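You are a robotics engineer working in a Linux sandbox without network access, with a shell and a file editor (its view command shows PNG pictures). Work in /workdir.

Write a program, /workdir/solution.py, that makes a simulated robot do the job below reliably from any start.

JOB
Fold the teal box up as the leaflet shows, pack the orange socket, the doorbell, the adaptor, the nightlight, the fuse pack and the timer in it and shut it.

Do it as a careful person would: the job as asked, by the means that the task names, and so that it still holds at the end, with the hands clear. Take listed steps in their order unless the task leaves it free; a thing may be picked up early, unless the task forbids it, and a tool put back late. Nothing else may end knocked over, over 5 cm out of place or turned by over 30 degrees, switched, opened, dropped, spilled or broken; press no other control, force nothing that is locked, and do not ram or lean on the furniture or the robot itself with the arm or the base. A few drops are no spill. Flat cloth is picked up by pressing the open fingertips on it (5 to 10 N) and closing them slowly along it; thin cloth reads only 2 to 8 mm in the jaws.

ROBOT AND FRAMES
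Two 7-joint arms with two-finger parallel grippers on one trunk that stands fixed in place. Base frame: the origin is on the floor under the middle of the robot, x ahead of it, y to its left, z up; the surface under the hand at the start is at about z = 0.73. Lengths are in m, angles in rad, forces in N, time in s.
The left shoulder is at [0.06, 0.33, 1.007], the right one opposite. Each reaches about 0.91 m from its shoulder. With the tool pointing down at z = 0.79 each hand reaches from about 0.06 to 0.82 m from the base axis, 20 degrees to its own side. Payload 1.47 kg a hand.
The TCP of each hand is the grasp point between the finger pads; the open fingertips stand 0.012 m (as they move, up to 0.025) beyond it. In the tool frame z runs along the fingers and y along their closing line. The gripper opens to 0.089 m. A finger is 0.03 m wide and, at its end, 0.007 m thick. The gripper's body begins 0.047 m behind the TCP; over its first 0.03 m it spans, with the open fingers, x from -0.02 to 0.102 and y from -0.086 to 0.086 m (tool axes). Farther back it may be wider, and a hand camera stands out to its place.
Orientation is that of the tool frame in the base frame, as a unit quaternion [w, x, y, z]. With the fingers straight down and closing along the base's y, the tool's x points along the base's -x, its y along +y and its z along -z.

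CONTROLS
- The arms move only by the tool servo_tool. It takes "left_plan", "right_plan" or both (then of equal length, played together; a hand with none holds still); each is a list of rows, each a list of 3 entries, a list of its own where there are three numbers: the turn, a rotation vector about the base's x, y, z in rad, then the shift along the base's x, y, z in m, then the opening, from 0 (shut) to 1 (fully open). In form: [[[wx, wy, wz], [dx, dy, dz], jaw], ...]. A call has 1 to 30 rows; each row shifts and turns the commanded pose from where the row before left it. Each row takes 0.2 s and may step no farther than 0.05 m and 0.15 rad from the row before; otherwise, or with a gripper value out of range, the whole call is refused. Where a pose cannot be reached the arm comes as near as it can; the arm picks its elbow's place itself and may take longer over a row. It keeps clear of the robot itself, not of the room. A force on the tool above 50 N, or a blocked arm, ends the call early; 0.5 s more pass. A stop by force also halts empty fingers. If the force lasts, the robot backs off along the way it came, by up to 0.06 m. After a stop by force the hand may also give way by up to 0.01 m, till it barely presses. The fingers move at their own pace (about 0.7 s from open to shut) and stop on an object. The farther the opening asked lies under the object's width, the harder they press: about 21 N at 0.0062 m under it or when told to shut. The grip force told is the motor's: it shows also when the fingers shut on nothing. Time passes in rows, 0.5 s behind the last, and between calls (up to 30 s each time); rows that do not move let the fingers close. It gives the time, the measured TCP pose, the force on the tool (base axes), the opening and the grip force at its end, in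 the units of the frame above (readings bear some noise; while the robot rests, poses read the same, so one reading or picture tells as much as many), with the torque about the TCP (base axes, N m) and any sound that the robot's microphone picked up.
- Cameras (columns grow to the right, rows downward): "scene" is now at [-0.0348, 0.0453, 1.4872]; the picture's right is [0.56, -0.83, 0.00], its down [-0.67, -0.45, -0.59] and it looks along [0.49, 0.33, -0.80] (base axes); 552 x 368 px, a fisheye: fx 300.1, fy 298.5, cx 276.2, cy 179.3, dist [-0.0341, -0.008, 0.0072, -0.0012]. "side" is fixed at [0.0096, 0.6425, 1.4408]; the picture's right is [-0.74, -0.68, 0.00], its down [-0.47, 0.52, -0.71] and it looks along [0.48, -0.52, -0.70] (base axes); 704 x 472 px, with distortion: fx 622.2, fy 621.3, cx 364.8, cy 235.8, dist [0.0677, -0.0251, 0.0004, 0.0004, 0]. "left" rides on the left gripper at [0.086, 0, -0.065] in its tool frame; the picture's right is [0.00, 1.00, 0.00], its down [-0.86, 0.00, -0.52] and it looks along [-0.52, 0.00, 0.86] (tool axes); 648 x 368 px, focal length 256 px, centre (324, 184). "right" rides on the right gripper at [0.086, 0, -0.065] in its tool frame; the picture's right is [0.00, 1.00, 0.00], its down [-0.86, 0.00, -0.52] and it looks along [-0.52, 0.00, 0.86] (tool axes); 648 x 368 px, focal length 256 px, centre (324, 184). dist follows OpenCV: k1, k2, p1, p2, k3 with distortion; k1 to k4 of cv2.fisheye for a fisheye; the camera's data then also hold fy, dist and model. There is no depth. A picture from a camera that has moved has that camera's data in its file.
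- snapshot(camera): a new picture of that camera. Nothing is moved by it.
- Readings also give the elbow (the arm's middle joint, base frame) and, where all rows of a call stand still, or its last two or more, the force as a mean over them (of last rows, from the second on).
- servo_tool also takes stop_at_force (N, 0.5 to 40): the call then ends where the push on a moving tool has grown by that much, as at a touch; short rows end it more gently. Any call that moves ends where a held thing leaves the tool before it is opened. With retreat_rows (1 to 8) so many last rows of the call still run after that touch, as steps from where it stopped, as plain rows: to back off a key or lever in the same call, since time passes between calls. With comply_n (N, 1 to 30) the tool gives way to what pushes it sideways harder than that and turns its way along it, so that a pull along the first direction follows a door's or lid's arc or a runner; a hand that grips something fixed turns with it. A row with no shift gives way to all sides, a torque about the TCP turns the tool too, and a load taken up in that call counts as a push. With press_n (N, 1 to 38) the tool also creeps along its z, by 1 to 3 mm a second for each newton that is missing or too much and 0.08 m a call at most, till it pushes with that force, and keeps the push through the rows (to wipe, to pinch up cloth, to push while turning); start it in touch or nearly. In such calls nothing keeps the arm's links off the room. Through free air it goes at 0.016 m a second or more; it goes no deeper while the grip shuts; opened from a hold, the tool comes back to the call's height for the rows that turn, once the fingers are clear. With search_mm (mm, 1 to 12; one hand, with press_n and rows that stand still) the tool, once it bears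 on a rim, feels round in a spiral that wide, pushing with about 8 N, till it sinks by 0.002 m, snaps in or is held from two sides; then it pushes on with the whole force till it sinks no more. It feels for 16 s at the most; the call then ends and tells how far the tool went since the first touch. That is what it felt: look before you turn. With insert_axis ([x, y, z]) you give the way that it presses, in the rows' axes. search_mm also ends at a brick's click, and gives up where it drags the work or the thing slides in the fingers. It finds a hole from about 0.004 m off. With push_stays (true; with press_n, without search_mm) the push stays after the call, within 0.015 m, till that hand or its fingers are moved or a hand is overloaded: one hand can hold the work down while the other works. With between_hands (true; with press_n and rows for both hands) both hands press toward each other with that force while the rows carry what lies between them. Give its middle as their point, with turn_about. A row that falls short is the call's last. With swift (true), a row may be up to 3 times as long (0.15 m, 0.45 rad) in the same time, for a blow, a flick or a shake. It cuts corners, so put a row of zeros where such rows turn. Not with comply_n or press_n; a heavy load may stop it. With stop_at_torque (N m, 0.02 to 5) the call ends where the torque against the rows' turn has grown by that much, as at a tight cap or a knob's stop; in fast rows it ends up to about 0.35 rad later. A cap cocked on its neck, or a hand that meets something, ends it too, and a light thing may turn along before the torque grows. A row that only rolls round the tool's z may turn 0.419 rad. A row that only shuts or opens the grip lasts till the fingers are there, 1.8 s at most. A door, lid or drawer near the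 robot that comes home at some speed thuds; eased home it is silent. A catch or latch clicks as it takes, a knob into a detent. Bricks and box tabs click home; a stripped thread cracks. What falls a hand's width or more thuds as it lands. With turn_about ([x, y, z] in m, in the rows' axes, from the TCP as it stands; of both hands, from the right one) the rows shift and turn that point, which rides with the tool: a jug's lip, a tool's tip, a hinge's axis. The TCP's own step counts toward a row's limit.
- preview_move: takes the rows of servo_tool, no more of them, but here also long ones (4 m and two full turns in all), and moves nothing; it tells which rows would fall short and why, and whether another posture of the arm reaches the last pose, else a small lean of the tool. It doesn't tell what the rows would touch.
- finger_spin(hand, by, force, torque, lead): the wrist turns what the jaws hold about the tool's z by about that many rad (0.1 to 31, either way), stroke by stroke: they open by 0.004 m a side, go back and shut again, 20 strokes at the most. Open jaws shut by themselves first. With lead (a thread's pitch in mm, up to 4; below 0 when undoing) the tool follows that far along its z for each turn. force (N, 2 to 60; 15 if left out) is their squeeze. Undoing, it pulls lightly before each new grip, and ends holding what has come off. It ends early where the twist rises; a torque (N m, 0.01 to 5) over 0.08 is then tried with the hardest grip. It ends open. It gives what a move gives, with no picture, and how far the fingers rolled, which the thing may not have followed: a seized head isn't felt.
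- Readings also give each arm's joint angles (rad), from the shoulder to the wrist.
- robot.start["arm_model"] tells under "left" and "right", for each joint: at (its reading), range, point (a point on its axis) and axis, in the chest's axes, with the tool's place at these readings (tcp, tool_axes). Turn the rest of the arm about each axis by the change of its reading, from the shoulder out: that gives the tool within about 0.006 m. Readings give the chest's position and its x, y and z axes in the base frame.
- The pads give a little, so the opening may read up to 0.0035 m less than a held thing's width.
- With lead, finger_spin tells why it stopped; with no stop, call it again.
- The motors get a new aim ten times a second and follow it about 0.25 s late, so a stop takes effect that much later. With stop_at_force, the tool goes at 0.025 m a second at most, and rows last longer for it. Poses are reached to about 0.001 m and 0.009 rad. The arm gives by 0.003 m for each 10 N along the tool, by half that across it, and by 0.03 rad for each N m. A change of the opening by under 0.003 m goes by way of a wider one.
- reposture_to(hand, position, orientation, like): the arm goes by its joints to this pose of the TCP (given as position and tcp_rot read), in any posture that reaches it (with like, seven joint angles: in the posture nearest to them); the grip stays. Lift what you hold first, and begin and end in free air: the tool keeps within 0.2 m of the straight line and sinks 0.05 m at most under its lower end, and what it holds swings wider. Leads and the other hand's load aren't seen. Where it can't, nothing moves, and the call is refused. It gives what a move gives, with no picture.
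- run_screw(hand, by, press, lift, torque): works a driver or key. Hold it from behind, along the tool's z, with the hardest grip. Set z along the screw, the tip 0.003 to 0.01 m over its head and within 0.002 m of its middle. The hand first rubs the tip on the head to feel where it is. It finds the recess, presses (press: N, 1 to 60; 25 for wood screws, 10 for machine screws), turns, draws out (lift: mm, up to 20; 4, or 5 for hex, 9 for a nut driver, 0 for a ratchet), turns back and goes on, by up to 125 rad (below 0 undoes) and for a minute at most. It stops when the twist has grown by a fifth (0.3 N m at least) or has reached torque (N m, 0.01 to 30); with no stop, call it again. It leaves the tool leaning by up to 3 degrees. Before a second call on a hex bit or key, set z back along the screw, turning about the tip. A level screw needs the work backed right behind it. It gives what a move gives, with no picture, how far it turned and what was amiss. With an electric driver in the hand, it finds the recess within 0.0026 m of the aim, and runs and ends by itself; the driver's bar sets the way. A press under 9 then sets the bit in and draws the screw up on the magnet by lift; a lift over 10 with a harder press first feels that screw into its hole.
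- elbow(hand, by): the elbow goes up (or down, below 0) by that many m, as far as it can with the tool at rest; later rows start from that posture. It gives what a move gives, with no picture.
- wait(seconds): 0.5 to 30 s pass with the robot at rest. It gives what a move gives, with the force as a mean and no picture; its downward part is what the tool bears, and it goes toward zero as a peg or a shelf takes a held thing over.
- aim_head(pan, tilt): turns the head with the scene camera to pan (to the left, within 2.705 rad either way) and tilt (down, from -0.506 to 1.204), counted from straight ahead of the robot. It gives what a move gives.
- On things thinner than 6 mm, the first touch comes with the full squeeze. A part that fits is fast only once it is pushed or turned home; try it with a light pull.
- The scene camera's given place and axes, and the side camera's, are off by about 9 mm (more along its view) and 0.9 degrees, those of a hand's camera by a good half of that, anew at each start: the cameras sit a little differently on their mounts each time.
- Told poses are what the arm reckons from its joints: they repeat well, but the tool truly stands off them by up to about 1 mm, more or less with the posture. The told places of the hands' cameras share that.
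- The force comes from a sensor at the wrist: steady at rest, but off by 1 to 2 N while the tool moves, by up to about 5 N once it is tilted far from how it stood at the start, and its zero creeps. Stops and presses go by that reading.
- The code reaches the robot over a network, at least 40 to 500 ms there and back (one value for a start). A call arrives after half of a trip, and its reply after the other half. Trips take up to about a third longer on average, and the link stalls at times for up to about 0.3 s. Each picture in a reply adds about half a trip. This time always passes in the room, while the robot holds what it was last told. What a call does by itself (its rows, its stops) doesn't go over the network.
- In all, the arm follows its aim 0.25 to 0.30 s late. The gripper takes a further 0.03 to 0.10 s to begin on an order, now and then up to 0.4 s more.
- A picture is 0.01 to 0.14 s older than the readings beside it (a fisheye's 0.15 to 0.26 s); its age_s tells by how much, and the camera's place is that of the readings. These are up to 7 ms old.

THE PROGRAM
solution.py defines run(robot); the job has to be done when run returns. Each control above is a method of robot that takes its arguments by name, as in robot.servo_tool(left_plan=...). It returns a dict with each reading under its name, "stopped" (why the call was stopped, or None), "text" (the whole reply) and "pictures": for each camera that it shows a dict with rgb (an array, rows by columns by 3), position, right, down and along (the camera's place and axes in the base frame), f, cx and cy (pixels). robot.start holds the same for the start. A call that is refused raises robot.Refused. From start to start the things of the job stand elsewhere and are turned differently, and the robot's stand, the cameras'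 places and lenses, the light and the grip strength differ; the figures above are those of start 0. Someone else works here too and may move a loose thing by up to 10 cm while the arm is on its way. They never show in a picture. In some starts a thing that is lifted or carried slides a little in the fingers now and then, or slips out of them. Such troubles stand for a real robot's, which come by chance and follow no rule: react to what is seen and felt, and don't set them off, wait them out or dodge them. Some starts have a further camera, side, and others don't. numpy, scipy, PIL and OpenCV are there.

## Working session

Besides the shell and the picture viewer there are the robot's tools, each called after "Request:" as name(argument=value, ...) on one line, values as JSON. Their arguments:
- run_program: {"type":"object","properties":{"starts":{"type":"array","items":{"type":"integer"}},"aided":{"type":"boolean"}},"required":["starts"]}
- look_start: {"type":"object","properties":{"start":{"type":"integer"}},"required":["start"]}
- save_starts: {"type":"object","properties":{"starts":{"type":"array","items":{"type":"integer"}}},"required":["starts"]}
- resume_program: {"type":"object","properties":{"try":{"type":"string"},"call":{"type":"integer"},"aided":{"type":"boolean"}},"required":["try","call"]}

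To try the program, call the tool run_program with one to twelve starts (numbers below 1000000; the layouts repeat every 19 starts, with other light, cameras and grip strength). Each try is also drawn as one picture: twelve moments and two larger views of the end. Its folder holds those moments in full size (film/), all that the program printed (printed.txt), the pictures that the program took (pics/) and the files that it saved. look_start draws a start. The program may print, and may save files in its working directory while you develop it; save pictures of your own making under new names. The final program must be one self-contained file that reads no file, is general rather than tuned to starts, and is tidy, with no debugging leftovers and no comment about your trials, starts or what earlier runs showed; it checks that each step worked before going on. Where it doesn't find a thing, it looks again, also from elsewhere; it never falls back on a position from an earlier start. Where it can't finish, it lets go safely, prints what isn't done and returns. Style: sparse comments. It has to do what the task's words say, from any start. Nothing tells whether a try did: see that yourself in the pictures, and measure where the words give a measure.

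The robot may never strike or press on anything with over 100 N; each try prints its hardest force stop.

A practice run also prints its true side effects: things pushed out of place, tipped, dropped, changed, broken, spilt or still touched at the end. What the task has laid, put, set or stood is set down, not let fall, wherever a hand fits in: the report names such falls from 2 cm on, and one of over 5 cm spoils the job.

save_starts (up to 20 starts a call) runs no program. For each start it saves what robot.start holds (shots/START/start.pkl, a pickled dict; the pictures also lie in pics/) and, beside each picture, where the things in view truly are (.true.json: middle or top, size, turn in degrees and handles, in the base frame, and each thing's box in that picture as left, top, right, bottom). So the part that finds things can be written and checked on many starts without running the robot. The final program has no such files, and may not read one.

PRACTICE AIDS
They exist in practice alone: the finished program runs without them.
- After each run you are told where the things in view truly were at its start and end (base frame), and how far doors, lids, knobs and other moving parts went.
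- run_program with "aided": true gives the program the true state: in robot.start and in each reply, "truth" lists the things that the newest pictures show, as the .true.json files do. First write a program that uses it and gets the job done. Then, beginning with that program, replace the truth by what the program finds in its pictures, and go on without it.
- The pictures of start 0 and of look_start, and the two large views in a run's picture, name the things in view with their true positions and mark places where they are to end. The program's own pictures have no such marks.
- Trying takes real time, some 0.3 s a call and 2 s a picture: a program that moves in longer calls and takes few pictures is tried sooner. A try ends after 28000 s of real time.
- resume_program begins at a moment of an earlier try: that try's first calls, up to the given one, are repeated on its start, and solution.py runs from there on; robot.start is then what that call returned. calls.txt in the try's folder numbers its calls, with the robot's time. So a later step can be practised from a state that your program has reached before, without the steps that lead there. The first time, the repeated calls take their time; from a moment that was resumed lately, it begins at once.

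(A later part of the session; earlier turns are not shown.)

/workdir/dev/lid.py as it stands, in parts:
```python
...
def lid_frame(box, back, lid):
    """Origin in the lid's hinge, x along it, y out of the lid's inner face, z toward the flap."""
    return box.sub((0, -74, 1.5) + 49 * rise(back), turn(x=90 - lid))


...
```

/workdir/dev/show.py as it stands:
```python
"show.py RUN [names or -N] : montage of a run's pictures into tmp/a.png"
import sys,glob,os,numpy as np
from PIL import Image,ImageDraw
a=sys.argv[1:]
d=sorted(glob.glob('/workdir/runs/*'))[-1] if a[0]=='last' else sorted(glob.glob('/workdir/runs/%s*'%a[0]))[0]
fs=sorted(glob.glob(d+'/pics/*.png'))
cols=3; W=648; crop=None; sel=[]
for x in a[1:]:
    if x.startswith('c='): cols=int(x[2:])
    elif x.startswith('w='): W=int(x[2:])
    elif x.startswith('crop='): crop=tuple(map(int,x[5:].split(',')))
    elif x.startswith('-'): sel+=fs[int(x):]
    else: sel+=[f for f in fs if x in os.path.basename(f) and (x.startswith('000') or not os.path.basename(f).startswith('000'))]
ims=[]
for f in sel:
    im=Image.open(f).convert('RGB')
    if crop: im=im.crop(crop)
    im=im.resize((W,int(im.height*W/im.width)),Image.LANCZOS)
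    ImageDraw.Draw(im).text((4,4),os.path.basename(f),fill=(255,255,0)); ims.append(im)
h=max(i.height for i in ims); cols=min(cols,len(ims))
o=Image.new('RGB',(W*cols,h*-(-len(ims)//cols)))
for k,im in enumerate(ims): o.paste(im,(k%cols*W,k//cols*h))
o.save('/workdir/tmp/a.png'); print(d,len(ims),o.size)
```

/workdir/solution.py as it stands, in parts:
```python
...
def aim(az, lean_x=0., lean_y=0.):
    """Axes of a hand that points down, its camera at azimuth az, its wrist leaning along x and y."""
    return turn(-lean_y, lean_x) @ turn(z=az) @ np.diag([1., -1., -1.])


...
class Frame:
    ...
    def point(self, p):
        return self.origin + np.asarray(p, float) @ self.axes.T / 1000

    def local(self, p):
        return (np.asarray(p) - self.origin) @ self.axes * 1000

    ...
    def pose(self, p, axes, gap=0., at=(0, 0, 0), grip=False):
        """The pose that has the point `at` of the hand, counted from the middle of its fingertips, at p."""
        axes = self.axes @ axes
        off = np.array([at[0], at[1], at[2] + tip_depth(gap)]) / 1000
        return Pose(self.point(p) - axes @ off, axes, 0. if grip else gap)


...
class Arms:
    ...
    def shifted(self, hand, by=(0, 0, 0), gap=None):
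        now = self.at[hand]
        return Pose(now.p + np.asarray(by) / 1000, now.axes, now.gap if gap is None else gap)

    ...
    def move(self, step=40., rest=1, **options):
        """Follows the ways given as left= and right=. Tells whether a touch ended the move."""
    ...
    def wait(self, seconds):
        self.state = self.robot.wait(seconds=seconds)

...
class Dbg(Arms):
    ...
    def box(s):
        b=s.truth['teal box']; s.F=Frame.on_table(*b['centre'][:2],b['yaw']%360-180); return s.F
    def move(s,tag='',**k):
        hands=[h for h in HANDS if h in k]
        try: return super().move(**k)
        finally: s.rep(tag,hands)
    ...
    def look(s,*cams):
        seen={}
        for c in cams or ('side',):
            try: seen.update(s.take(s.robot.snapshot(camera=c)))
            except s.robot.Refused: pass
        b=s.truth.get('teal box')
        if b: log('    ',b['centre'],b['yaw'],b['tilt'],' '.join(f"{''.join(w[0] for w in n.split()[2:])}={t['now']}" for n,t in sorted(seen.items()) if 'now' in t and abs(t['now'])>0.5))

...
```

```bash
cd /workdir && dev/L 200 | sed 's/ \(fw\|iw\|ls\|rs\|wt\|lbe\|rbe\)=[0-9.]*//g' | head -70; python3 dev/show.py last side c=4 w=400 crop=40,0,520,360
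```

```text
 [0.421, -0.031, 0.732] -174.0 0 l=6.7 lf=61.0
[451.9] over |r [62.6 -226.1 189. ] e[-0.7 -0.2 -0.1] F[-0.9 0.3 -0.8] gap 36.0
[455.0] 150 |r [43.1 -192.2 147.4] e[-0.3 -0.2 0.6] F[1.8 -1.3 1.6] gap 21.9
 [0.42, -0.031, 0.732] -174.0 0 l=8.6 lf=143.9
[458.2] shut |r [32.8 -177.3 122.7] e[-0.6 0. -0.9] F[0. 1.3 -0.5] gap 8.4
 [0.421, -0.032, 0.732] -174.0 0 bw=44.9 l=5.5 lf=172.0
[460.1] |l [-43.3 70.2 44. ] e[0.1 -0.3 0.1] F[-0.3 0.6 -0.4] gap 35.7
[462.8] away |l [-59.5 250.3 273.3] e[0.5 0.3 -1. ] F[-0.6 0.5 0.3] gap 0.0
[468.5] carry |r [-39.7 1.4 281.6] e[-1.1 -0.2 -1.2] F[0.1 -0.1 -0.8] gap 8.4
[472.8] astride |l [-118.9 0.1 120.4] e[0.1 0.1 -0.3] F[-0.2 -0.2 0.1] gap 36.0
[474.9] pinch |l [-119. 0. 120.9] e[0.1 -0. -0.1] F[-0.3 -0.6 1. ] gap 3.3
[480.6] 115 |l [-73.6 28.9 120.7] e[-0.2 -0.2 -0.3] F[-3.3 -0.5 0.1] gap 3.3
 [0.434, -0.001, 0.799] 89.0 47 bw=38.4 l=3.8 lf=172.0 rlw=114.4
[484.1] 60 |l [-103.2 27.7 120.7] e[-0.2 -0.1 -0.3] F[-1.6 -1.2 0.3] gap 3.3
[488.1] out |l [-153.4 8. 172.1] e[-0.1 0. -0.8] F[-0.2 -0.3 -0.1] gap 33.9
 [0.434, 0.0, 0.8] 90.0 47 bw=38.4 l=3.8 lf=172.0 rlw=59.7
[489.6] beside |l [-148.1 7.3 114.2] e[0.2 -0.7 -0.7] F[-0.2 -0.2 0.3] gap 33.9
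[492.7] 142 |l [-89.3 8.1 114.3] e[-1.4 1.1 -1. ] F[-4. 0.7 0. ] gap 26.1
 [0.434, -0.002, 0.8] 90.0 47 bw=38.4 l=3.8 lf=172.0 rlw=133.3
[495.0] max |l [-66.4 10.8 114.5] e[-1.9 0.8 -1. ] F[-6.9 -0.2 0.4] gap 24.0
 [0.435, -0.004, 0.799] 90.0 47 bw=38.4 l=3.9 lf=172.0 rlw=148.9
[515.1] back |l [-148.9 8.7 221.9] e[-0.6 -0.3 -0.9] F[-0.1 -0.1 0.6] gap 36.9
 [0.434, 0.0, 0.8] 90.0 47 bw=38.3 l=3.8 lf=172.0 rlw=88.9
[517.2] hand over |l [-59.7 2.6 181.5] e[-0.3 0.1 -0.9] F[-0.1 -0.5 0. ] gap 39.6
[518.9] |l [-33.2 2.6 109.2] e[-0. 0.1 -1.2] F[-0.5 -0.2 0. ] gap 39.6
[521.0] shut |l [-33.2 2.5 110.5] e[0.3 0. -0.8] F[0.1 -1.5 0. ] gap 8.4
[522.6] open |r [33.6 2. 109.5] e[0.4 -0.5 -0.9] F[-0.1 -0.2 -0.3] gap 39.6
[524.3] |r [81.1 1.6 242.5] e[-0.1 -0.9 0.1] F[0.1 -0.7 -0.2] gap 39.6
[526.8] astride |r [119.2 -1. 120.3] e[0.2 -1. -0.4] F[-0.1 -0.1 -0.3] gap 35.7
[528.9] pinch |r [119.3 -0.6 120.8] e[0.2 -0.6 -0.2] F[0.2 0.4 0.3] gap 2.7
[534.6] 115 |r [72.7 28.8 121. ] e[-0.7 -0.3 0. ] F[-2.8 2.7 -0.3] gap 3.3
 [0.434, 0.0, 0.799] 89.0 47 bw=38.3 llw=115.2 l=3.8 lf=172.0 rlw=88.9
[538.1] 60 |r [103.3 27.8 120.7] e[0.3 0. -0.3] F[-2.2 1.2 -0.4] gap 3.3
[542.1] out |r [153.7 7.7 171.6] e[0.4 -0.3 -1.3] F[0. 0.3 -0.1] gap 33.9
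 [0.434, 0.001, 0.799] 90.0 47 bw=38.3 llw=60.0 l=3.8 lf=172.0 rlw=88.9
[543.6] beside |r [149. 7.5 114.2] e[0.7 -0.5 -0.7] F[0.2 0.1 -0.3] gap 33.9
[546.7] 142 |r [89.4 7.8 113.9] e[1.5 0.8 -1.4] F[4.1 1.9 -0.9] gap 26.1
 [0.434, 0.001, 0.799] 90.0 47 bw=38.3 llw=131.0 l=3.8 lf=172.0 rlw=88.9
[549.0] max |r [68.5 11.1 113.9] e[4. 1.1 -1.6] F[10.6 1.1 -0.6] gap 23.7
 [0.435, 0.007, 0.798] 90.0 48 bw=38.3 llw=149.1 l=3.8 lf=172.0 rlw=88.9
[569.1] back |r [149.2 8.6 222. ] e[0.9 -0.4 -0.8] F[0.3 0.1 -0.8] gap 36.0
 [0.434, 0.001, 0.799] 90.0 47 bw=38.2 llw=89.2 l=3.9 lf=172.0 rlw=88.9
[571.2] hand over |r [60. 2.1 181.3] e[0.6 -0.4 -1.1] F[0.1 0.1 -0.6] gap 39.9
[572.9] |r [33.6 2.1 108.8] e[0.4 -0.4 -1.6] F[0.1 0.4 -0.2] gap 39.9
[575.1] shut |r [33.7 2.4 110.2] e[0.2 -0.1 -1.1] F[0. 1.4 -0.7] gap 8.4
[576.8] open |l [-33.7 2.8 109.1] e[-0.5 0.3 -1.3] F[-0.5 -0.2 0. ] gap 40.5
[578.5] |l [-81.4 3.2 241.5] e[-0.2 0.7 -0.9] F[-0.4 -0.1 0.1] gap 40.5
[582.0] |l [-59.2 250. 323.1] e[0.8 -0. -1.2] F[-0.4 0.5 0.3] gap 0.0
[587.7] carry back |r [33.5 -178.1 122.8] e[-0. -0.7 -0.8] F[-0.4 0. -0.7] gap 8.4
 [0.421, -0.032, 0.732] -174.0 0 bw=45.0 llw=89.1 l=5.3 lf=172.0 rlw=88.9
[590.4] open |r [31.3 -156.4 134.8] e[-0.6 -0.7 -1. ] F[-0.6 0.4 -0.8] gap 62.1
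 [0.42, -0.032, 0.731] -174.0 0 bw=44.5 llw=89.1 l=6.0 lf=104.1 rlw=88.9
[592.2] out |r [71.3 -231. 216. ] e[0. -0.6 -1. ] F[-0.1 0.3 -0.8] gap 69.9
 [0.42, -0.032, 0.731] -174.0 0 bw=44.4 llw=89.1 l=6.0 lf=104.1 rlw=88.9
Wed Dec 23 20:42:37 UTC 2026
/workdir/runs/029_start9 13 (1600, 1200)
```

View /workdir/tmp/a.png

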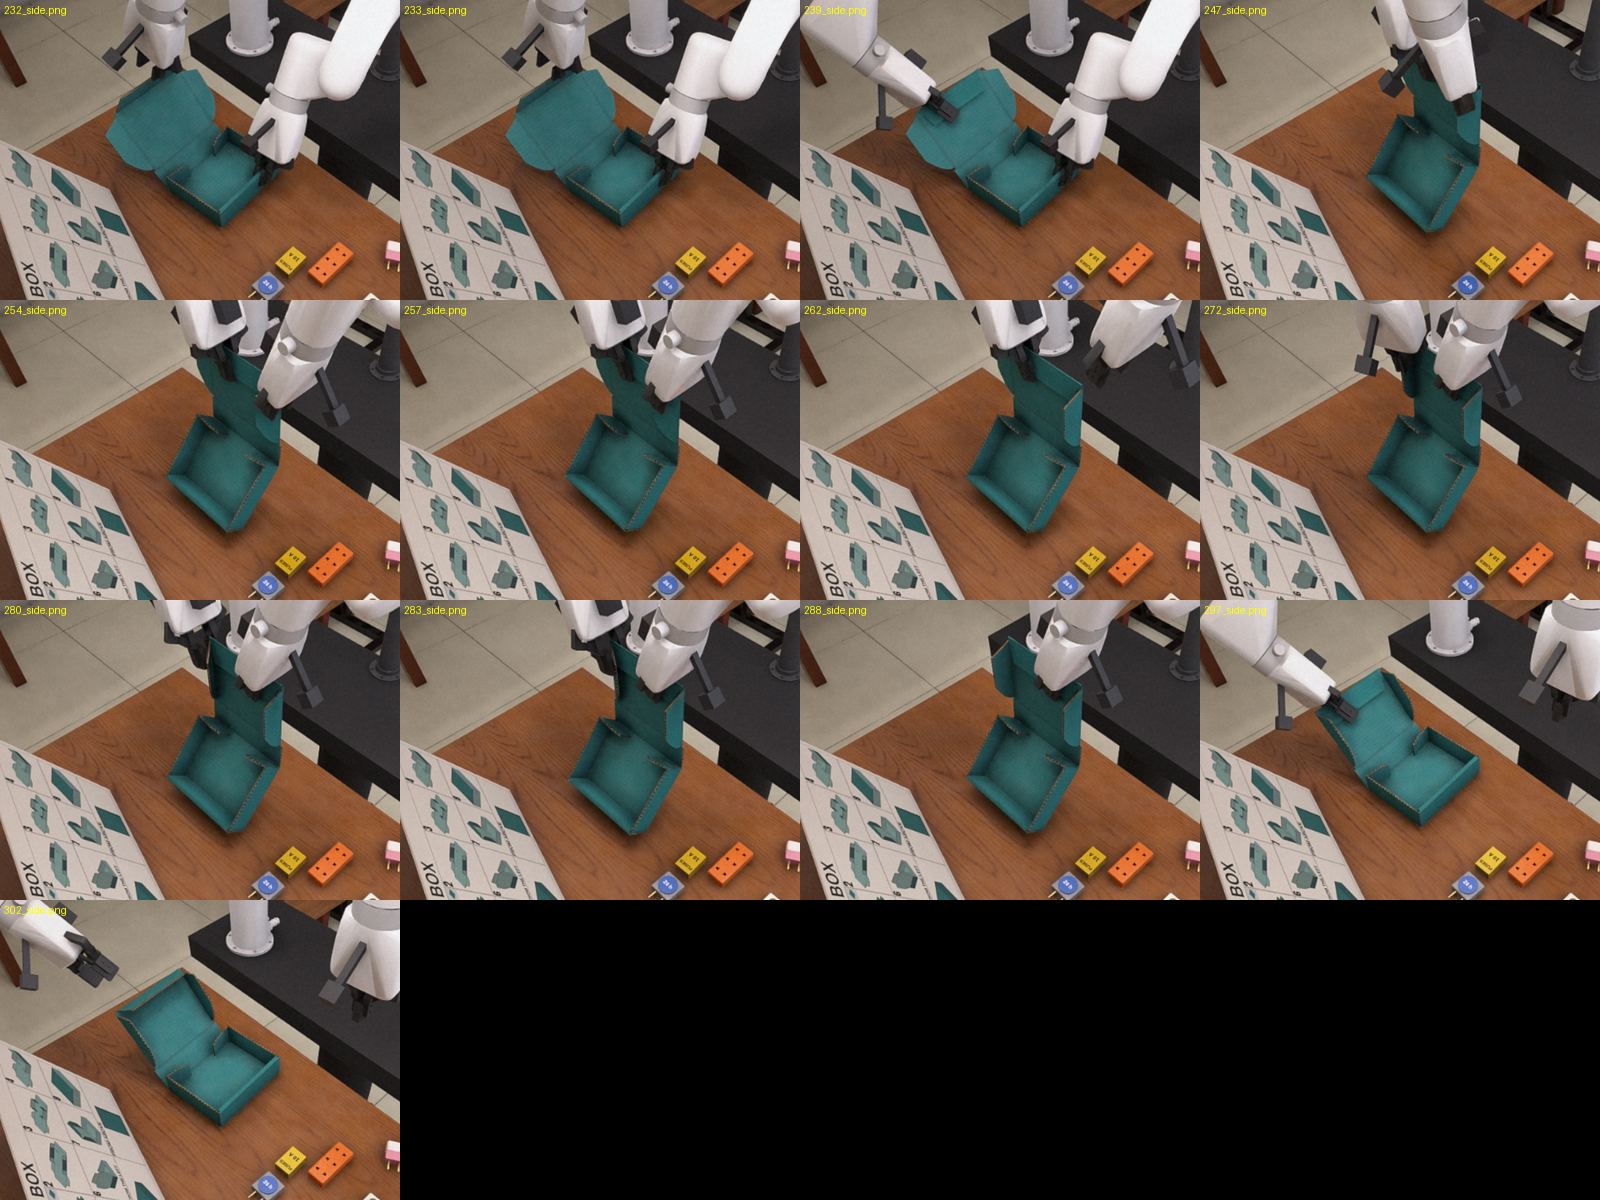

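```bash
cd /workdir
tail -1 runs/029_start9/calls.txt
cat > dev/e1.py <<'E'
def run(robot):
    a=Dbg(robot); a.look('side'); box=a.box()
    def at(e,away=0):
        lid=lid_frame(box,np.interp(e,[50,105],[44,90]),e)
        s=np.interp(e,[100,140],[105,118]); lean=np.interp(e,[120,180],[-45,-15])
        return box.pose(box.local(lid.point((0,-1.5-away,s))),aim(0,0,lean),at=(0,-7*np.tanh((180+lean-e)/10),0))
    hold=lambda z:box.pose((0,76,51+z),aim(0,0,30),at=(0,1,0))
    a.move(left=[hold(100),hold(8)],right=[box.pose((0,-300,200),aim(0,0,-45)),box.pose((0,-270,110),aim(0,0,-45))],tag='ready')
    a.move(left=hold(-8),stop_at_force=3,tag='touch')
    a.move(left=a.shifted('left',(0,0,-4)),rest=2,tag='press')
    a.move(right=[at(e) for e in range(52,106,6)],tag='105'); a.look('right','side')
    a.move(right=[at(e) for e in range(110,131,5)],tag='130'); a.look('right','left','side')
    a.move(right=[at(e) for e in range(135,151,3)],tag='150'); a.look('right','left')
    a.move(right=[at(e) for e in range(153,166,3)],tag='165'); a.look('right','left','side')
    a.move(right=[at(e) for e in range(167,176,2)],tag='175'); a.look('right','left')
    a.move(right=[at(e) for e in range(176,181,1)],tag='180'); a.look('right','left','side')
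    a.move(right=[at(e) for e in range(181,183,1)],tag='182'); a.look('right','left')
    a.wait(20)
    for e in (179,176,170,160):
        a.move(right=at(e),rest=3,tag=str(e)); a.look('right','left')
    a.look('side')
E
dev/mk dev/lid.py dev/e1.py
```

```text
259 592.5 s snapshot
```

Request:
resume_program(try="029_start9", call=259, aided=true)

```text
start 9: the program ran to its end; ended at 644 s after 42 calls; force stops 0; side effects: pk box lid is still touched; picture: runs/030_start9/film.png
truly, at the start (base frame, m): teal box middle [0.422, -0.035, 0.731], turned -175.0 degrees; orange socket middle [0.419, 0.262, 0.74], turned -180.0 degrees; teal box inside top [0.422, -0.037, 0.733], turned -175.0 degrees; doorbell middle [0.429, 0.384, 0.74], turned -91.0 degrees; adaptor middle [0.618, 0.311, 0.74], turned -179.0 degrees; nightlight middle [0.321, 0.336, 0.74], turned 120.0 degrees; fuse pack middle [0.469, 0.206, 0.74], turned -88.0 degrees; timer middle [0.543, 0.212, 0.74], turned 88.0 degrees; teal box left side middle [0.538, -0.025, 0.731], turned to 0.0 degrees (shut 90.0, open 0.0); teal box front wall middle [0.413, 0.063, 0.731], turned to -0.0 degrees (shut 90.0, open 0.0); teal box back wall middle [0.431, -0.133, 0.731], turned to -0.0 degrees (shut 90.0, open 0.0); teal box left front ear middle [0.529, 0.075, 0.731], turned to -0.0 degrees (shut 90.0, open 0.0); teal box left back ear middle [0.546, -0.122, 0.731], turned to 0.0 degrees (shut 90.0, open 0.0); teal box wall top middle [0.411, 0.091, 0.731], turned to -0.0 degrees (shut 90.0, open 0.0); teal box inner wall middle [0.408, 0.118, 0.731], turned to -0.0 degrees (shut 90.0, open 0.0); teal box right side middle [0.306, -0.045, 0.731], turned to 0.0 degrees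 (shut 90.0, open 0.0)
truly, at the end (base frame, m): teal box middle [0.42, -0.036, 0.731], turned -174.0 degrees; orange socket middle [0.419, 0.262, 0.74], turned -180.0 degrees; doorbell middle [0.429, 0.384, 0.74], turned -91.0 degrees; adaptor middle [0.618, 0.311, 0.74], turned -179.0 degrees; nightlight middle [0.321, 0.336, 0.74], turned 120.0 degrees; fuse pack middle [0.469, 0.206, 0.74], turned -88.0 degrees; timer middle [0.543, 0.212, 0.74], turned 88.0 degrees; teal box wall top middle [0.413, 0.034, 0.781], turned to 82.6 degrees (shut 90.0, open 0.0); teal box lid flap middle [0.415, 0.019, 0.805], turned to 103.3 degrees (shut 90.0, open 0.0); teal box front wall middle [0.413, 0.038, 0.756], turned to 89.5 degrees (shut 90.0, open 0.0); teal box inner wall middle [0.414, 0.031, 0.757], turned to 96.5 degrees (shut 90.0, open 0.0); teal box lid middle [0.421, -0.048, 0.803], turned to 74.9 degrees (shut 90.0, open 0.0); teal box left front ear middle [0.476, 0.04, 0.756], turned to 89.6 degrees (shut 90.0, open 0.0); teal box right lid wing middle [0.334, -0.048, 0.786], turned to 88.8 degrees (shut 90.0, open 0.0); teal box left lid wing middle [0.507, -0.031, 0.786], turned to 89.1 degrees (shut 90.0, open 0.0); teal box right side middle [0.329, -0.045, 0.756], turned to 89.2 degrees (shut 90.0, open 0.0)
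truly, parts that move: teal box left side turns from 90 (shut) to 0 (open) degrees: 0 at the start, 0 to 89.4 on the way, 89.1 at the end; teal box front wall turns from 90 (shut) to 0 (open) degrees: -0 at the start, -0 to 89.9 on the way, 89.5 at the end; teal box back wall turns from 90 (shut) to 0 (open) degrees: -0 at the start, -0 to 45 on the way, 44.4 at the end; teal box left front ear turns from 90 (shut) to 0 (open) degrees: -0 at the start, -0 to 89.6 on the way, 89.6 at the end; teal box left back ear turns from 90 (shut) to 0 (open) degrees: 0 at the start, 0 to 97 on the way, 96.9 at the end; teal box wall top turns from 90 (shut) to 0 (open) degrees: -0 at the start, -0 to 82.8 on the way, 82.6 at the end; teal box inner wall turns from 90 (shut) to 0 (open) degrees: -0 at the start, -0 to 97.7 on the way, 96.5 at the end; teal box right side turns from 90 (shut) to 0 (open) degrees: 0 at the start, 0 to 89.6 on the way, 89.2 at the end
```

```bash
cd /workdir && dev/L 200 | sed 's/ \(fw\|iw\|ls\|rs\|wt\|lbe\|rbe\|lfe\|rfe\)=[0-9.]*//g' | head -70; python3 dev/show.py last side c=3 w=480 crop=40,0,520,360
```

```text
 [0.42, -0.032, 0.731] -174.0 0 bw=44.4 llw=89.1 l=6.0 lf=104.1 rlw=88.9
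[595.5] ready |l [-0.2 88.8 79.5] e[-0.2 -0.2 -0. ] F[-0.4 0.5 0.2] gap 0.0 |r [-0.8 -287. 126.8] e[-0.8 0.2 -0.4] F[0. 0.1 -0.5] gap 0.0
[596.9] touch |l [0.3 88.2 71. ] e[0. 0. 0.] F[0.1 0.3 0.4] gap 0.0 || touch
[598.2] press |l [-0.1 89. 66.9] e[-0.4 0.7 -0.1] F[0.1 0.6 0.1] gap 0.0
[601.3] 105 |r [-0.9 -82.9 165.7] e[-0.9 0.1 -0.6] F[-0.2 -0.2 -0.6] gap 0.0
 [0.421, -0.037, 0.733] -174.0 1 llw=89.1 l=11.4 lf=104.1 rlw=88.8
[603.6] 130 |r [-1.5 -21.7 154.3] e[-1.5 -0.6 -0.2] F[-0.3 -0.8 -0.1] gap 0.0
 [0.421, -0.042, 0.742] -175.0 8 llw=89.1 l=39.0 lf=103.8 rlw=88.8
[606.2] 150 |r [-1.2 15.4 132.3] e[-1.2 0.1 0.5] F[-0.4 -0.3 0.1] gap 0.0
 [0.421, -0.044, 0.747] -174.0 12 llw=89.1 l=61.4 lf=103.5 rlw=88.8
[608.5] 165 |r [-1.2 34.5 106.9] e[-1.2 0.1 0.3] F[-0.4 -0.1 0.3] gap 0.0
 [0.42, -0.036, 0.731] -174.0 0 llw=89.1 l=74.5 lf=103.4 rlw=88.8
[611.0] 175 |r [-0.1 40.5 89.2] e[-0.1 -1.3 2. ] F[-0.6 -3.5 4.2] gap 0.0
 [0.42, -0.036, 0.731] -174.0 0 llw=89.1 l=83.1 lf=103.4 rlw=88.8
[613.2] 180 |r [1.7 42.1 84. ] e[1.7 -1.8 6.9] F[-2.7 -8.2 12. ] gap 0.0
 [0.421, -0.036, 0.731] -174.0 0 llw=89.1 l=85.5 lf=103.3 rlw=88.8
[615.1] 182 |r [2.1 43.4 82. ] e[2.1 -0.6 9. ] F[-3.6 -8.9 16. ] gap 0.0
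 [0.421, -0.036, 0.731] -174.0 0 llw=89.1 l=86.5 lf=103.3 rlw=88.8
[637.6] 179 |r [1.5 41.9 84.9] e[1.5 -1.6 5.8] F[-1.6 -7.6 9.8] gap 0.0
 [0.421, -0.036, 0.731] -174.0 0 llw=89.1 l=86.2 lf=103.3 rlw=88.8
[639.5] 176 |r [0.8 40.5 87.1] e[0.8 -1.7 1.9] F[0.1 -5.3 4.1] gap 0.0
 [0.421, -0.036, 0.731] -174.0 0 llw=89.1 l=85.7 lf=103.3 rlw=88.8
[641.4] 170 |r [-0.7 38.6 96.6] e[-0.7 -0.1 -0.5] F[-0.1 0.2 -0.3] gap 0.0
 [0.421, -0.037, 0.731] -174.0 0 llw=89.1 l=82.7 lf=103.3 rlw=88.8
[643.3] 160 |r [-1.1 29.7 115.8] e[-1.1 0.6 0.2] F[-0.1 -0.3 -0.2] gap 0.0
 [0.42, -0.036, 0.731] -174.0 0 llw=89.1 l=74.9 lf=103.3 rlw=88.8
 [0.42, -0.036, 0.731] -174.0 0 llw=89.1 l=74.9 lf=103.3 rlw=88.8
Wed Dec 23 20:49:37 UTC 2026
/workdir/runs/030_start9 7 (1440, 1080)
```

View /workdir/tmp/a.png

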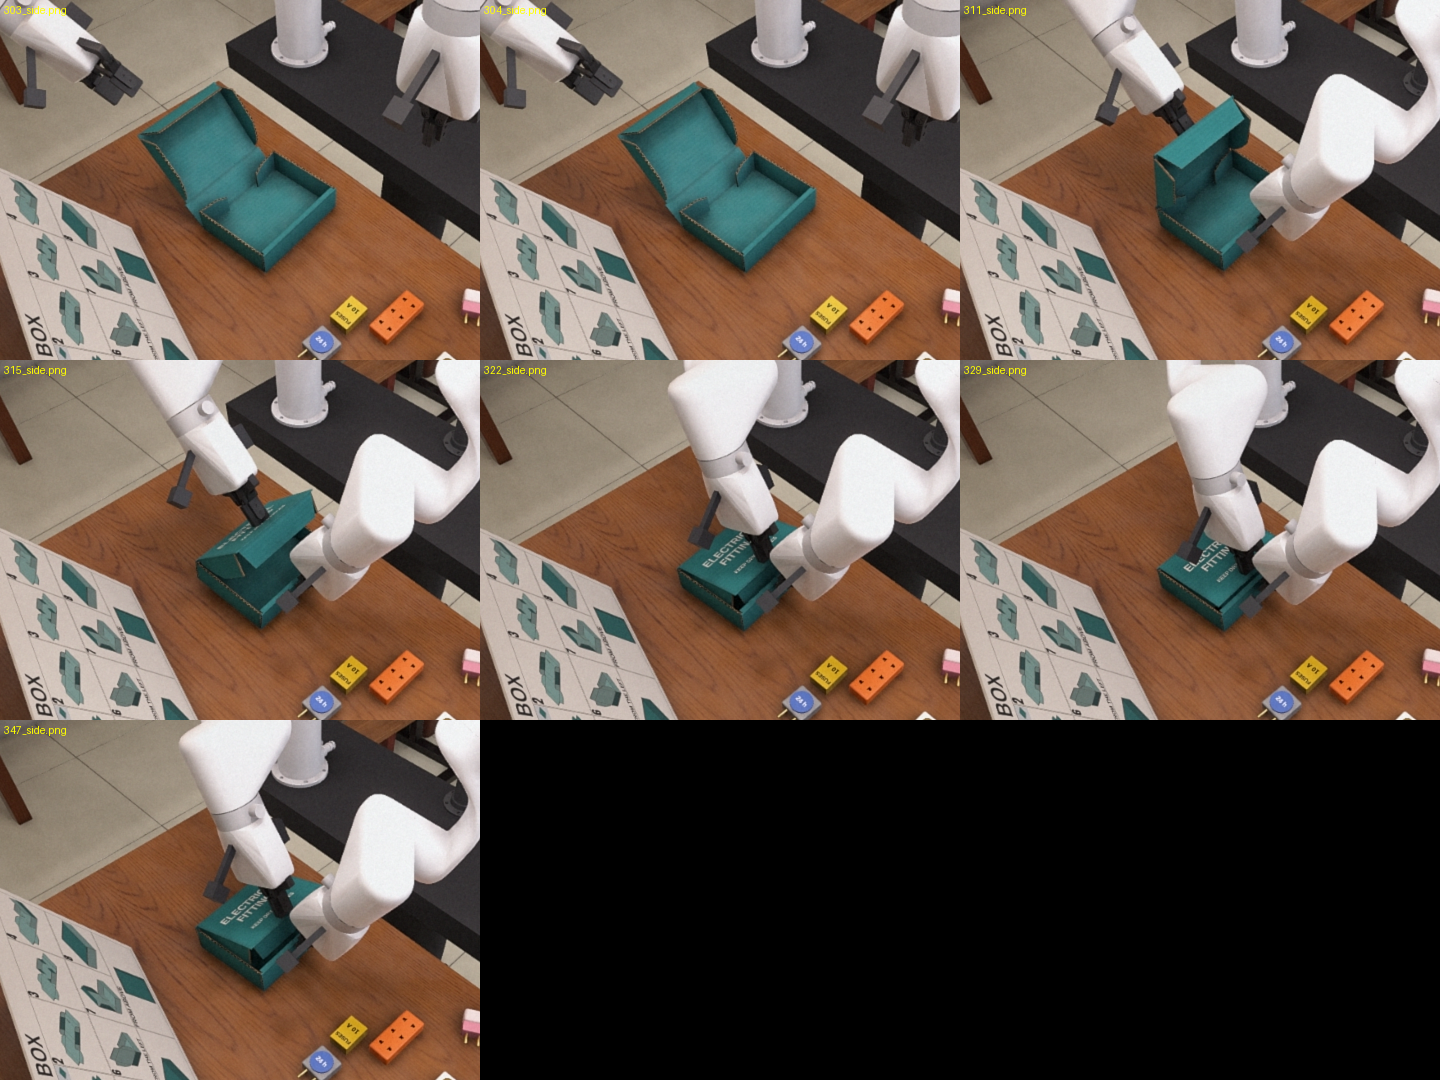

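```bash
cd /workdir && sed -n '260,285p' runs/030_start9/calls.txt | tr '\n' ';'
cat > dev/e1.py <<'E'
def run(robot):
    a=Dbg(robot); a.look('side'); box=a.box()
    def at(e,away=0):
        lid=lid_frame(box,np.interp(e,[50,105],[44,90]),e)
        s=118; lean=np.interp(e,[120,180],[-45,-15])
        return box.pose(box.local(lid.point((0,-1.5-away,s))),aim(0,0,lean),at=(0,-7*np.tanh((180+lean-e)/10),0))
    a.move(left=[box.pose((0,120,70),aim(0,0,30)),box.pose((60,200,60),aim(90,0,30))],tag='away')
    a.move(right=[at(e) for e in range(167,176,2)],tag='175'); a.look('right','left')
    for e in (178,180,182,184):
        a.move(right=at(e),rest=2,tag=str(e)); a.look('right','side')
    a.wait(30)
    for e in (180,177,174,170,160):
        a.move(right=at(e),rest=3,tag=str(e)); a.look('right')
    a.look('side')
E
dev/mk dev/lid.py dev/e1.py
```

```text
260 592.8 s snapshot;261 595.5 s servo_tool;262 596.9 s servo_tool;263 598.2 s servo_tool;264 601.3 s servo_tool;265 601.4 s snapshot;266 601.6 s snapshot;267 603.6 s servo_tool;268 603.7 s snapshot;269 603.9 s snapshot;270 604.1 s snapshot;271 606.2 s servo_tool;272 606.4 s snapshot;273 606.6 s snapshot;274 608.5 s servo_tool;275 608.6 s snapshot;276 608.8 s snapshot;277 609.0 s snapshot;278 611.0 s servo_tool;279 611.1 s snapshot;280 611.3 s snapshot;281 613.2 s servo_tool;282 613.4 s snapshot;283 613.6 s snapshot;284 613.8 s snapshot;285 615.1 s servo_tool;
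```

Request:
resume_program(try="030_start9", call=277, aided=true)

```text
start 9: the program ran to its end; ended at 661 s after 29 calls; force stops 0; side effects: pk box lid is still touched; picture: runs/031_start9/film.png
truly, at the start (base frame, m): teal box middle [0.422, -0.035, 0.731], turned -175.0 degrees; orange socket middle [0.419, 0.262, 0.74], turned -180.0 degrees; teal box inside top [0.422, -0.037, 0.733], turned -175.0 degrees; doorbell middle [0.429, 0.384, 0.74], turned -91.0 degrees; adaptor middle [0.618, 0.311, 0.74], turned -179.0 degrees; nightlight middle [0.321, 0.336, 0.74], turned 120.0 degrees; fuse pack middle [0.469, 0.206, 0.74], turned -88.0 degrees; timer middle [0.543, 0.212, 0.74], turned 88.0 degrees; teal box left side middle [0.538, -0.025, 0.731], turned to 0.0 degrees (shut 90.0, open 0.0); teal box front wall middle [0.413, 0.063, 0.731], turned to -0.0 degrees (shut 90.0, open 0.0); teal box back wall middle [0.431, -0.133, 0.731], turned to -0.0 degrees (shut 90.0, open 0.0); teal box left front ear middle [0.529, 0.075, 0.731], turned to -0.0 degrees (shut 90.0, open 0.0); teal box left back ear middle [0.546, -0.122, 0.731], turned to 0.0 degrees (shut 90.0, open 0.0); teal box wall top middle [0.411, 0.091, 0.731], turned to -0.0 degrees (shut 90.0, open 0.0); teal box inner wall middle [0.408, 0.118, 0.731], turned to -0.0 degrees (shut 90.0, open 0.0); teal box right side middle [0.306, -0.045, 0.731], turned to 0.0 degrees (shut 90.0, open 0.0)
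truly, at the end (base frame, m): teal box middle [0.421, -0.035, 0.731], turned -174.0 degrees; orange socket middle [0.419, 0.262, 0.74], turned -180.0 degrees; doorbell middle [0.429, 0.384, 0.74], turned -91.0 degrees; adaptor middle [0.618, 0.311, 0.74], turned -179.0 degrees; nightlight middle [0.321, 0.336, 0.74], turned 120.0 degrees; fuse pack middle [0.469, 0.206, 0.74], turned -88.0 degrees; timer middle [0.543, 0.212, 0.74], turned 88.0 degrees; teal box lid flap middle [0.415, 0.019, 0.807], turned to 103.3 degrees (shut 90.0, open 0.0); teal box lid middle [0.422, -0.048, 0.804], turned to 74.8 degrees (shut 90.0, open 0.0); teal box wall top middle [0.414, 0.036, 0.781], turned to 82.6 degrees (shut 90.0, open 0.0); teal box inner wall middle [0.414, 0.032, 0.757], turned to 96.5 degrees (shut 90.0, open 0.0); teal box front wall middle [0.413, 0.039, 0.756], turned to 89.5 degrees (shut 90.0, open 0.0); teal box right lid wing middle [0.334, -0.047, 0.787], turned to 88.8 degrees (shut 90.0, open 0.0); teal box left lid wing middle [0.508, -0.03, 0.787], turned to 89.1 degrees (shut 90.0, open 0.0); teal box left front ear middle [0.476, 0.042, 0.756], turned to 89.6 degrees (shut 90.0, open 0.0); teal box right side middle [0.33, -0.044, 0.756], turned to 90.0 degrees (shut 90.0, open 0.0)
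truly, parts that move: teal box left side turns from 90 (shut) to 0 (open) degrees: 0 at the start, 0 to 89.1 on the way, 89.1 at the end; teal box front wall turns from 90 (shut) to 0 (open) degrees: -0 at the start, -0 to 89.5 on the way, 89.5 at the end; teal box back wall turns from 90 (shut) to 0 (open) degrees: -0 at the start, -0 to 90.8 on the way, 90.8 at the end; teal box left front ear turns from 90 (shut) to 0 (open) degrees: -0 at the start, -0 to 89.6 on the way, 89.6 at the end; teal box left back ear turns from 90 (shut) to 0 (open) degrees: 0 at the start, 0 to 96.9 on the way, 96.9 at the end; teal box wall top turns from 90 (shut) to 0 (open) degrees: -0 at the start, -0 to 82.6 on the way, 82.6 at the end; teal box inner wall turns from 90 (shut) to 0 (open) degrees: -0 at the start, -0 to 96.6 on the way, 96.5 at the end; teal box right side turns from 90 (shut) to 0 (open) degrees: 0 at the start, 0 to 90 on the way, 90 at the end
```

```bash
cd /workdir && dev/L 200 | sed 's/ \(fw\|iw\|ls\|rs\|wt\|lbe\|rbe\|lfe\|rfe\)=[0-9.]*//g' | head -70; python3 dev/show.py last side c=3 w=480 crop=140,60,420,280
```

```text
 [0.42, -0.036, 0.731] -174.0 0 llw=89.1 l=74.4 lf=103.4 rlw=88.8
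[613.0] away |l [60.4 212.9 81.6] e[0.4 0.7 0.6] F[-0.2 0.5 0.2] gap 0.0
[614.9] 175 |r [-0.1 41.8 87. ] e[-0.1 0.1 -0.2] F[0.2 -0.4 0.3] gap 0.0
 [0.421, -0.034, 0.731] -174.0 0 llw=89.1 l=83.8 lf=103.3 rlw=88.8
[616.5] 178 |r [0.1 43.2 81.6] e[0.1 0.1 0.4] F[-0.1 0.5 0.1] gap 0.0
 [0.421, -0.034, 0.731] -174.0 0 llw=89.1 l=86.7 lf=103.3 rlw=88.8
[618.2] 180 |r [0.2 44. 77.3] e[0.2 0.2 0.2] F[-0.3 0.3 0.2] gap 0.0
 [0.421, -0.034, 0.731] -174.0 0 llw=89.1 l=88.7 lf=103.3 rlw=88.8
[619.9] 182 |r [0.4 43.8 73.4] e[0.4 -0.2 0.4] F[-0. -0.1 1.3] gap 0.0
 [0.421, -0.034, 0.731] -174.0 0 llw=89.1 l=90.6 lf=103.3 rlw=88.8
[621.6] 184 |r [0.5 43.8 69. ] e[0.5 -0.2 0.1] F[-0.4 -0.2 1.8] gap 0.0
 [0.421, -0.034, 0.731] -174.0 0 llw=89.1 l=92.5 lf=103.3 rlw=88.8
[654.0] 180 |r [-0. 43.7 76.4] e[-0. -0.1 -0.7] F[-0.1 -0.3 -0.1] gap 0.0
 [0.421, -0.034, 0.731] -174.0 0 llw=89.1 l=90.0 lf=103.3 rlw=88.8
[655.7] 177 |r [0.6 42.6 83. ] e[0.6 -0.2 -0.2] F[-0.3 0. -0.3] gap 0.0
 [0.421, -0.035, 0.731] -174.0 0 llw=89.1 l=88.5 lf=103.3 rlw=88.8
[657.4] 174 |r [-0.3 41.6 89. ] e[-0.3 0.3 -0.2] F[-0. -0.2 -0.2] gap 0.0
 [0.421, -0.035, 0.731] -174.0 0 llw=89.1 l=86.1 lf=103.3 rlw=88.8
[659.1] 170 |r [-0.1 38.6 97. ] e[-0.1 -0. -0.1] F[-0.4 -0.1 -0.4] gap 0.0
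 [0.421, -0.035, 0.731] -174.0 0 llw=89.1 l=82.8 lf=103.3 rlw=88.8
[660.8] 160 |r [-0.1 29.6 115.7] e[-0.1 0.5 0.1] F[-0.3 0.1 -0.4] gap 0.0
 [0.421, -0.035, 0.731] -174.0 0 llw=89.1 l=74.8 lf=103.3 rlw=88.8
 [0.421, -0.035, 0.731] -174.0 0 llw=89.1 l=74.8 lf=103.3 rlw=88.8
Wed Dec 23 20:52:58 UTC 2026
/workdir/runs/031_start9 7 (1440, 1131)
```

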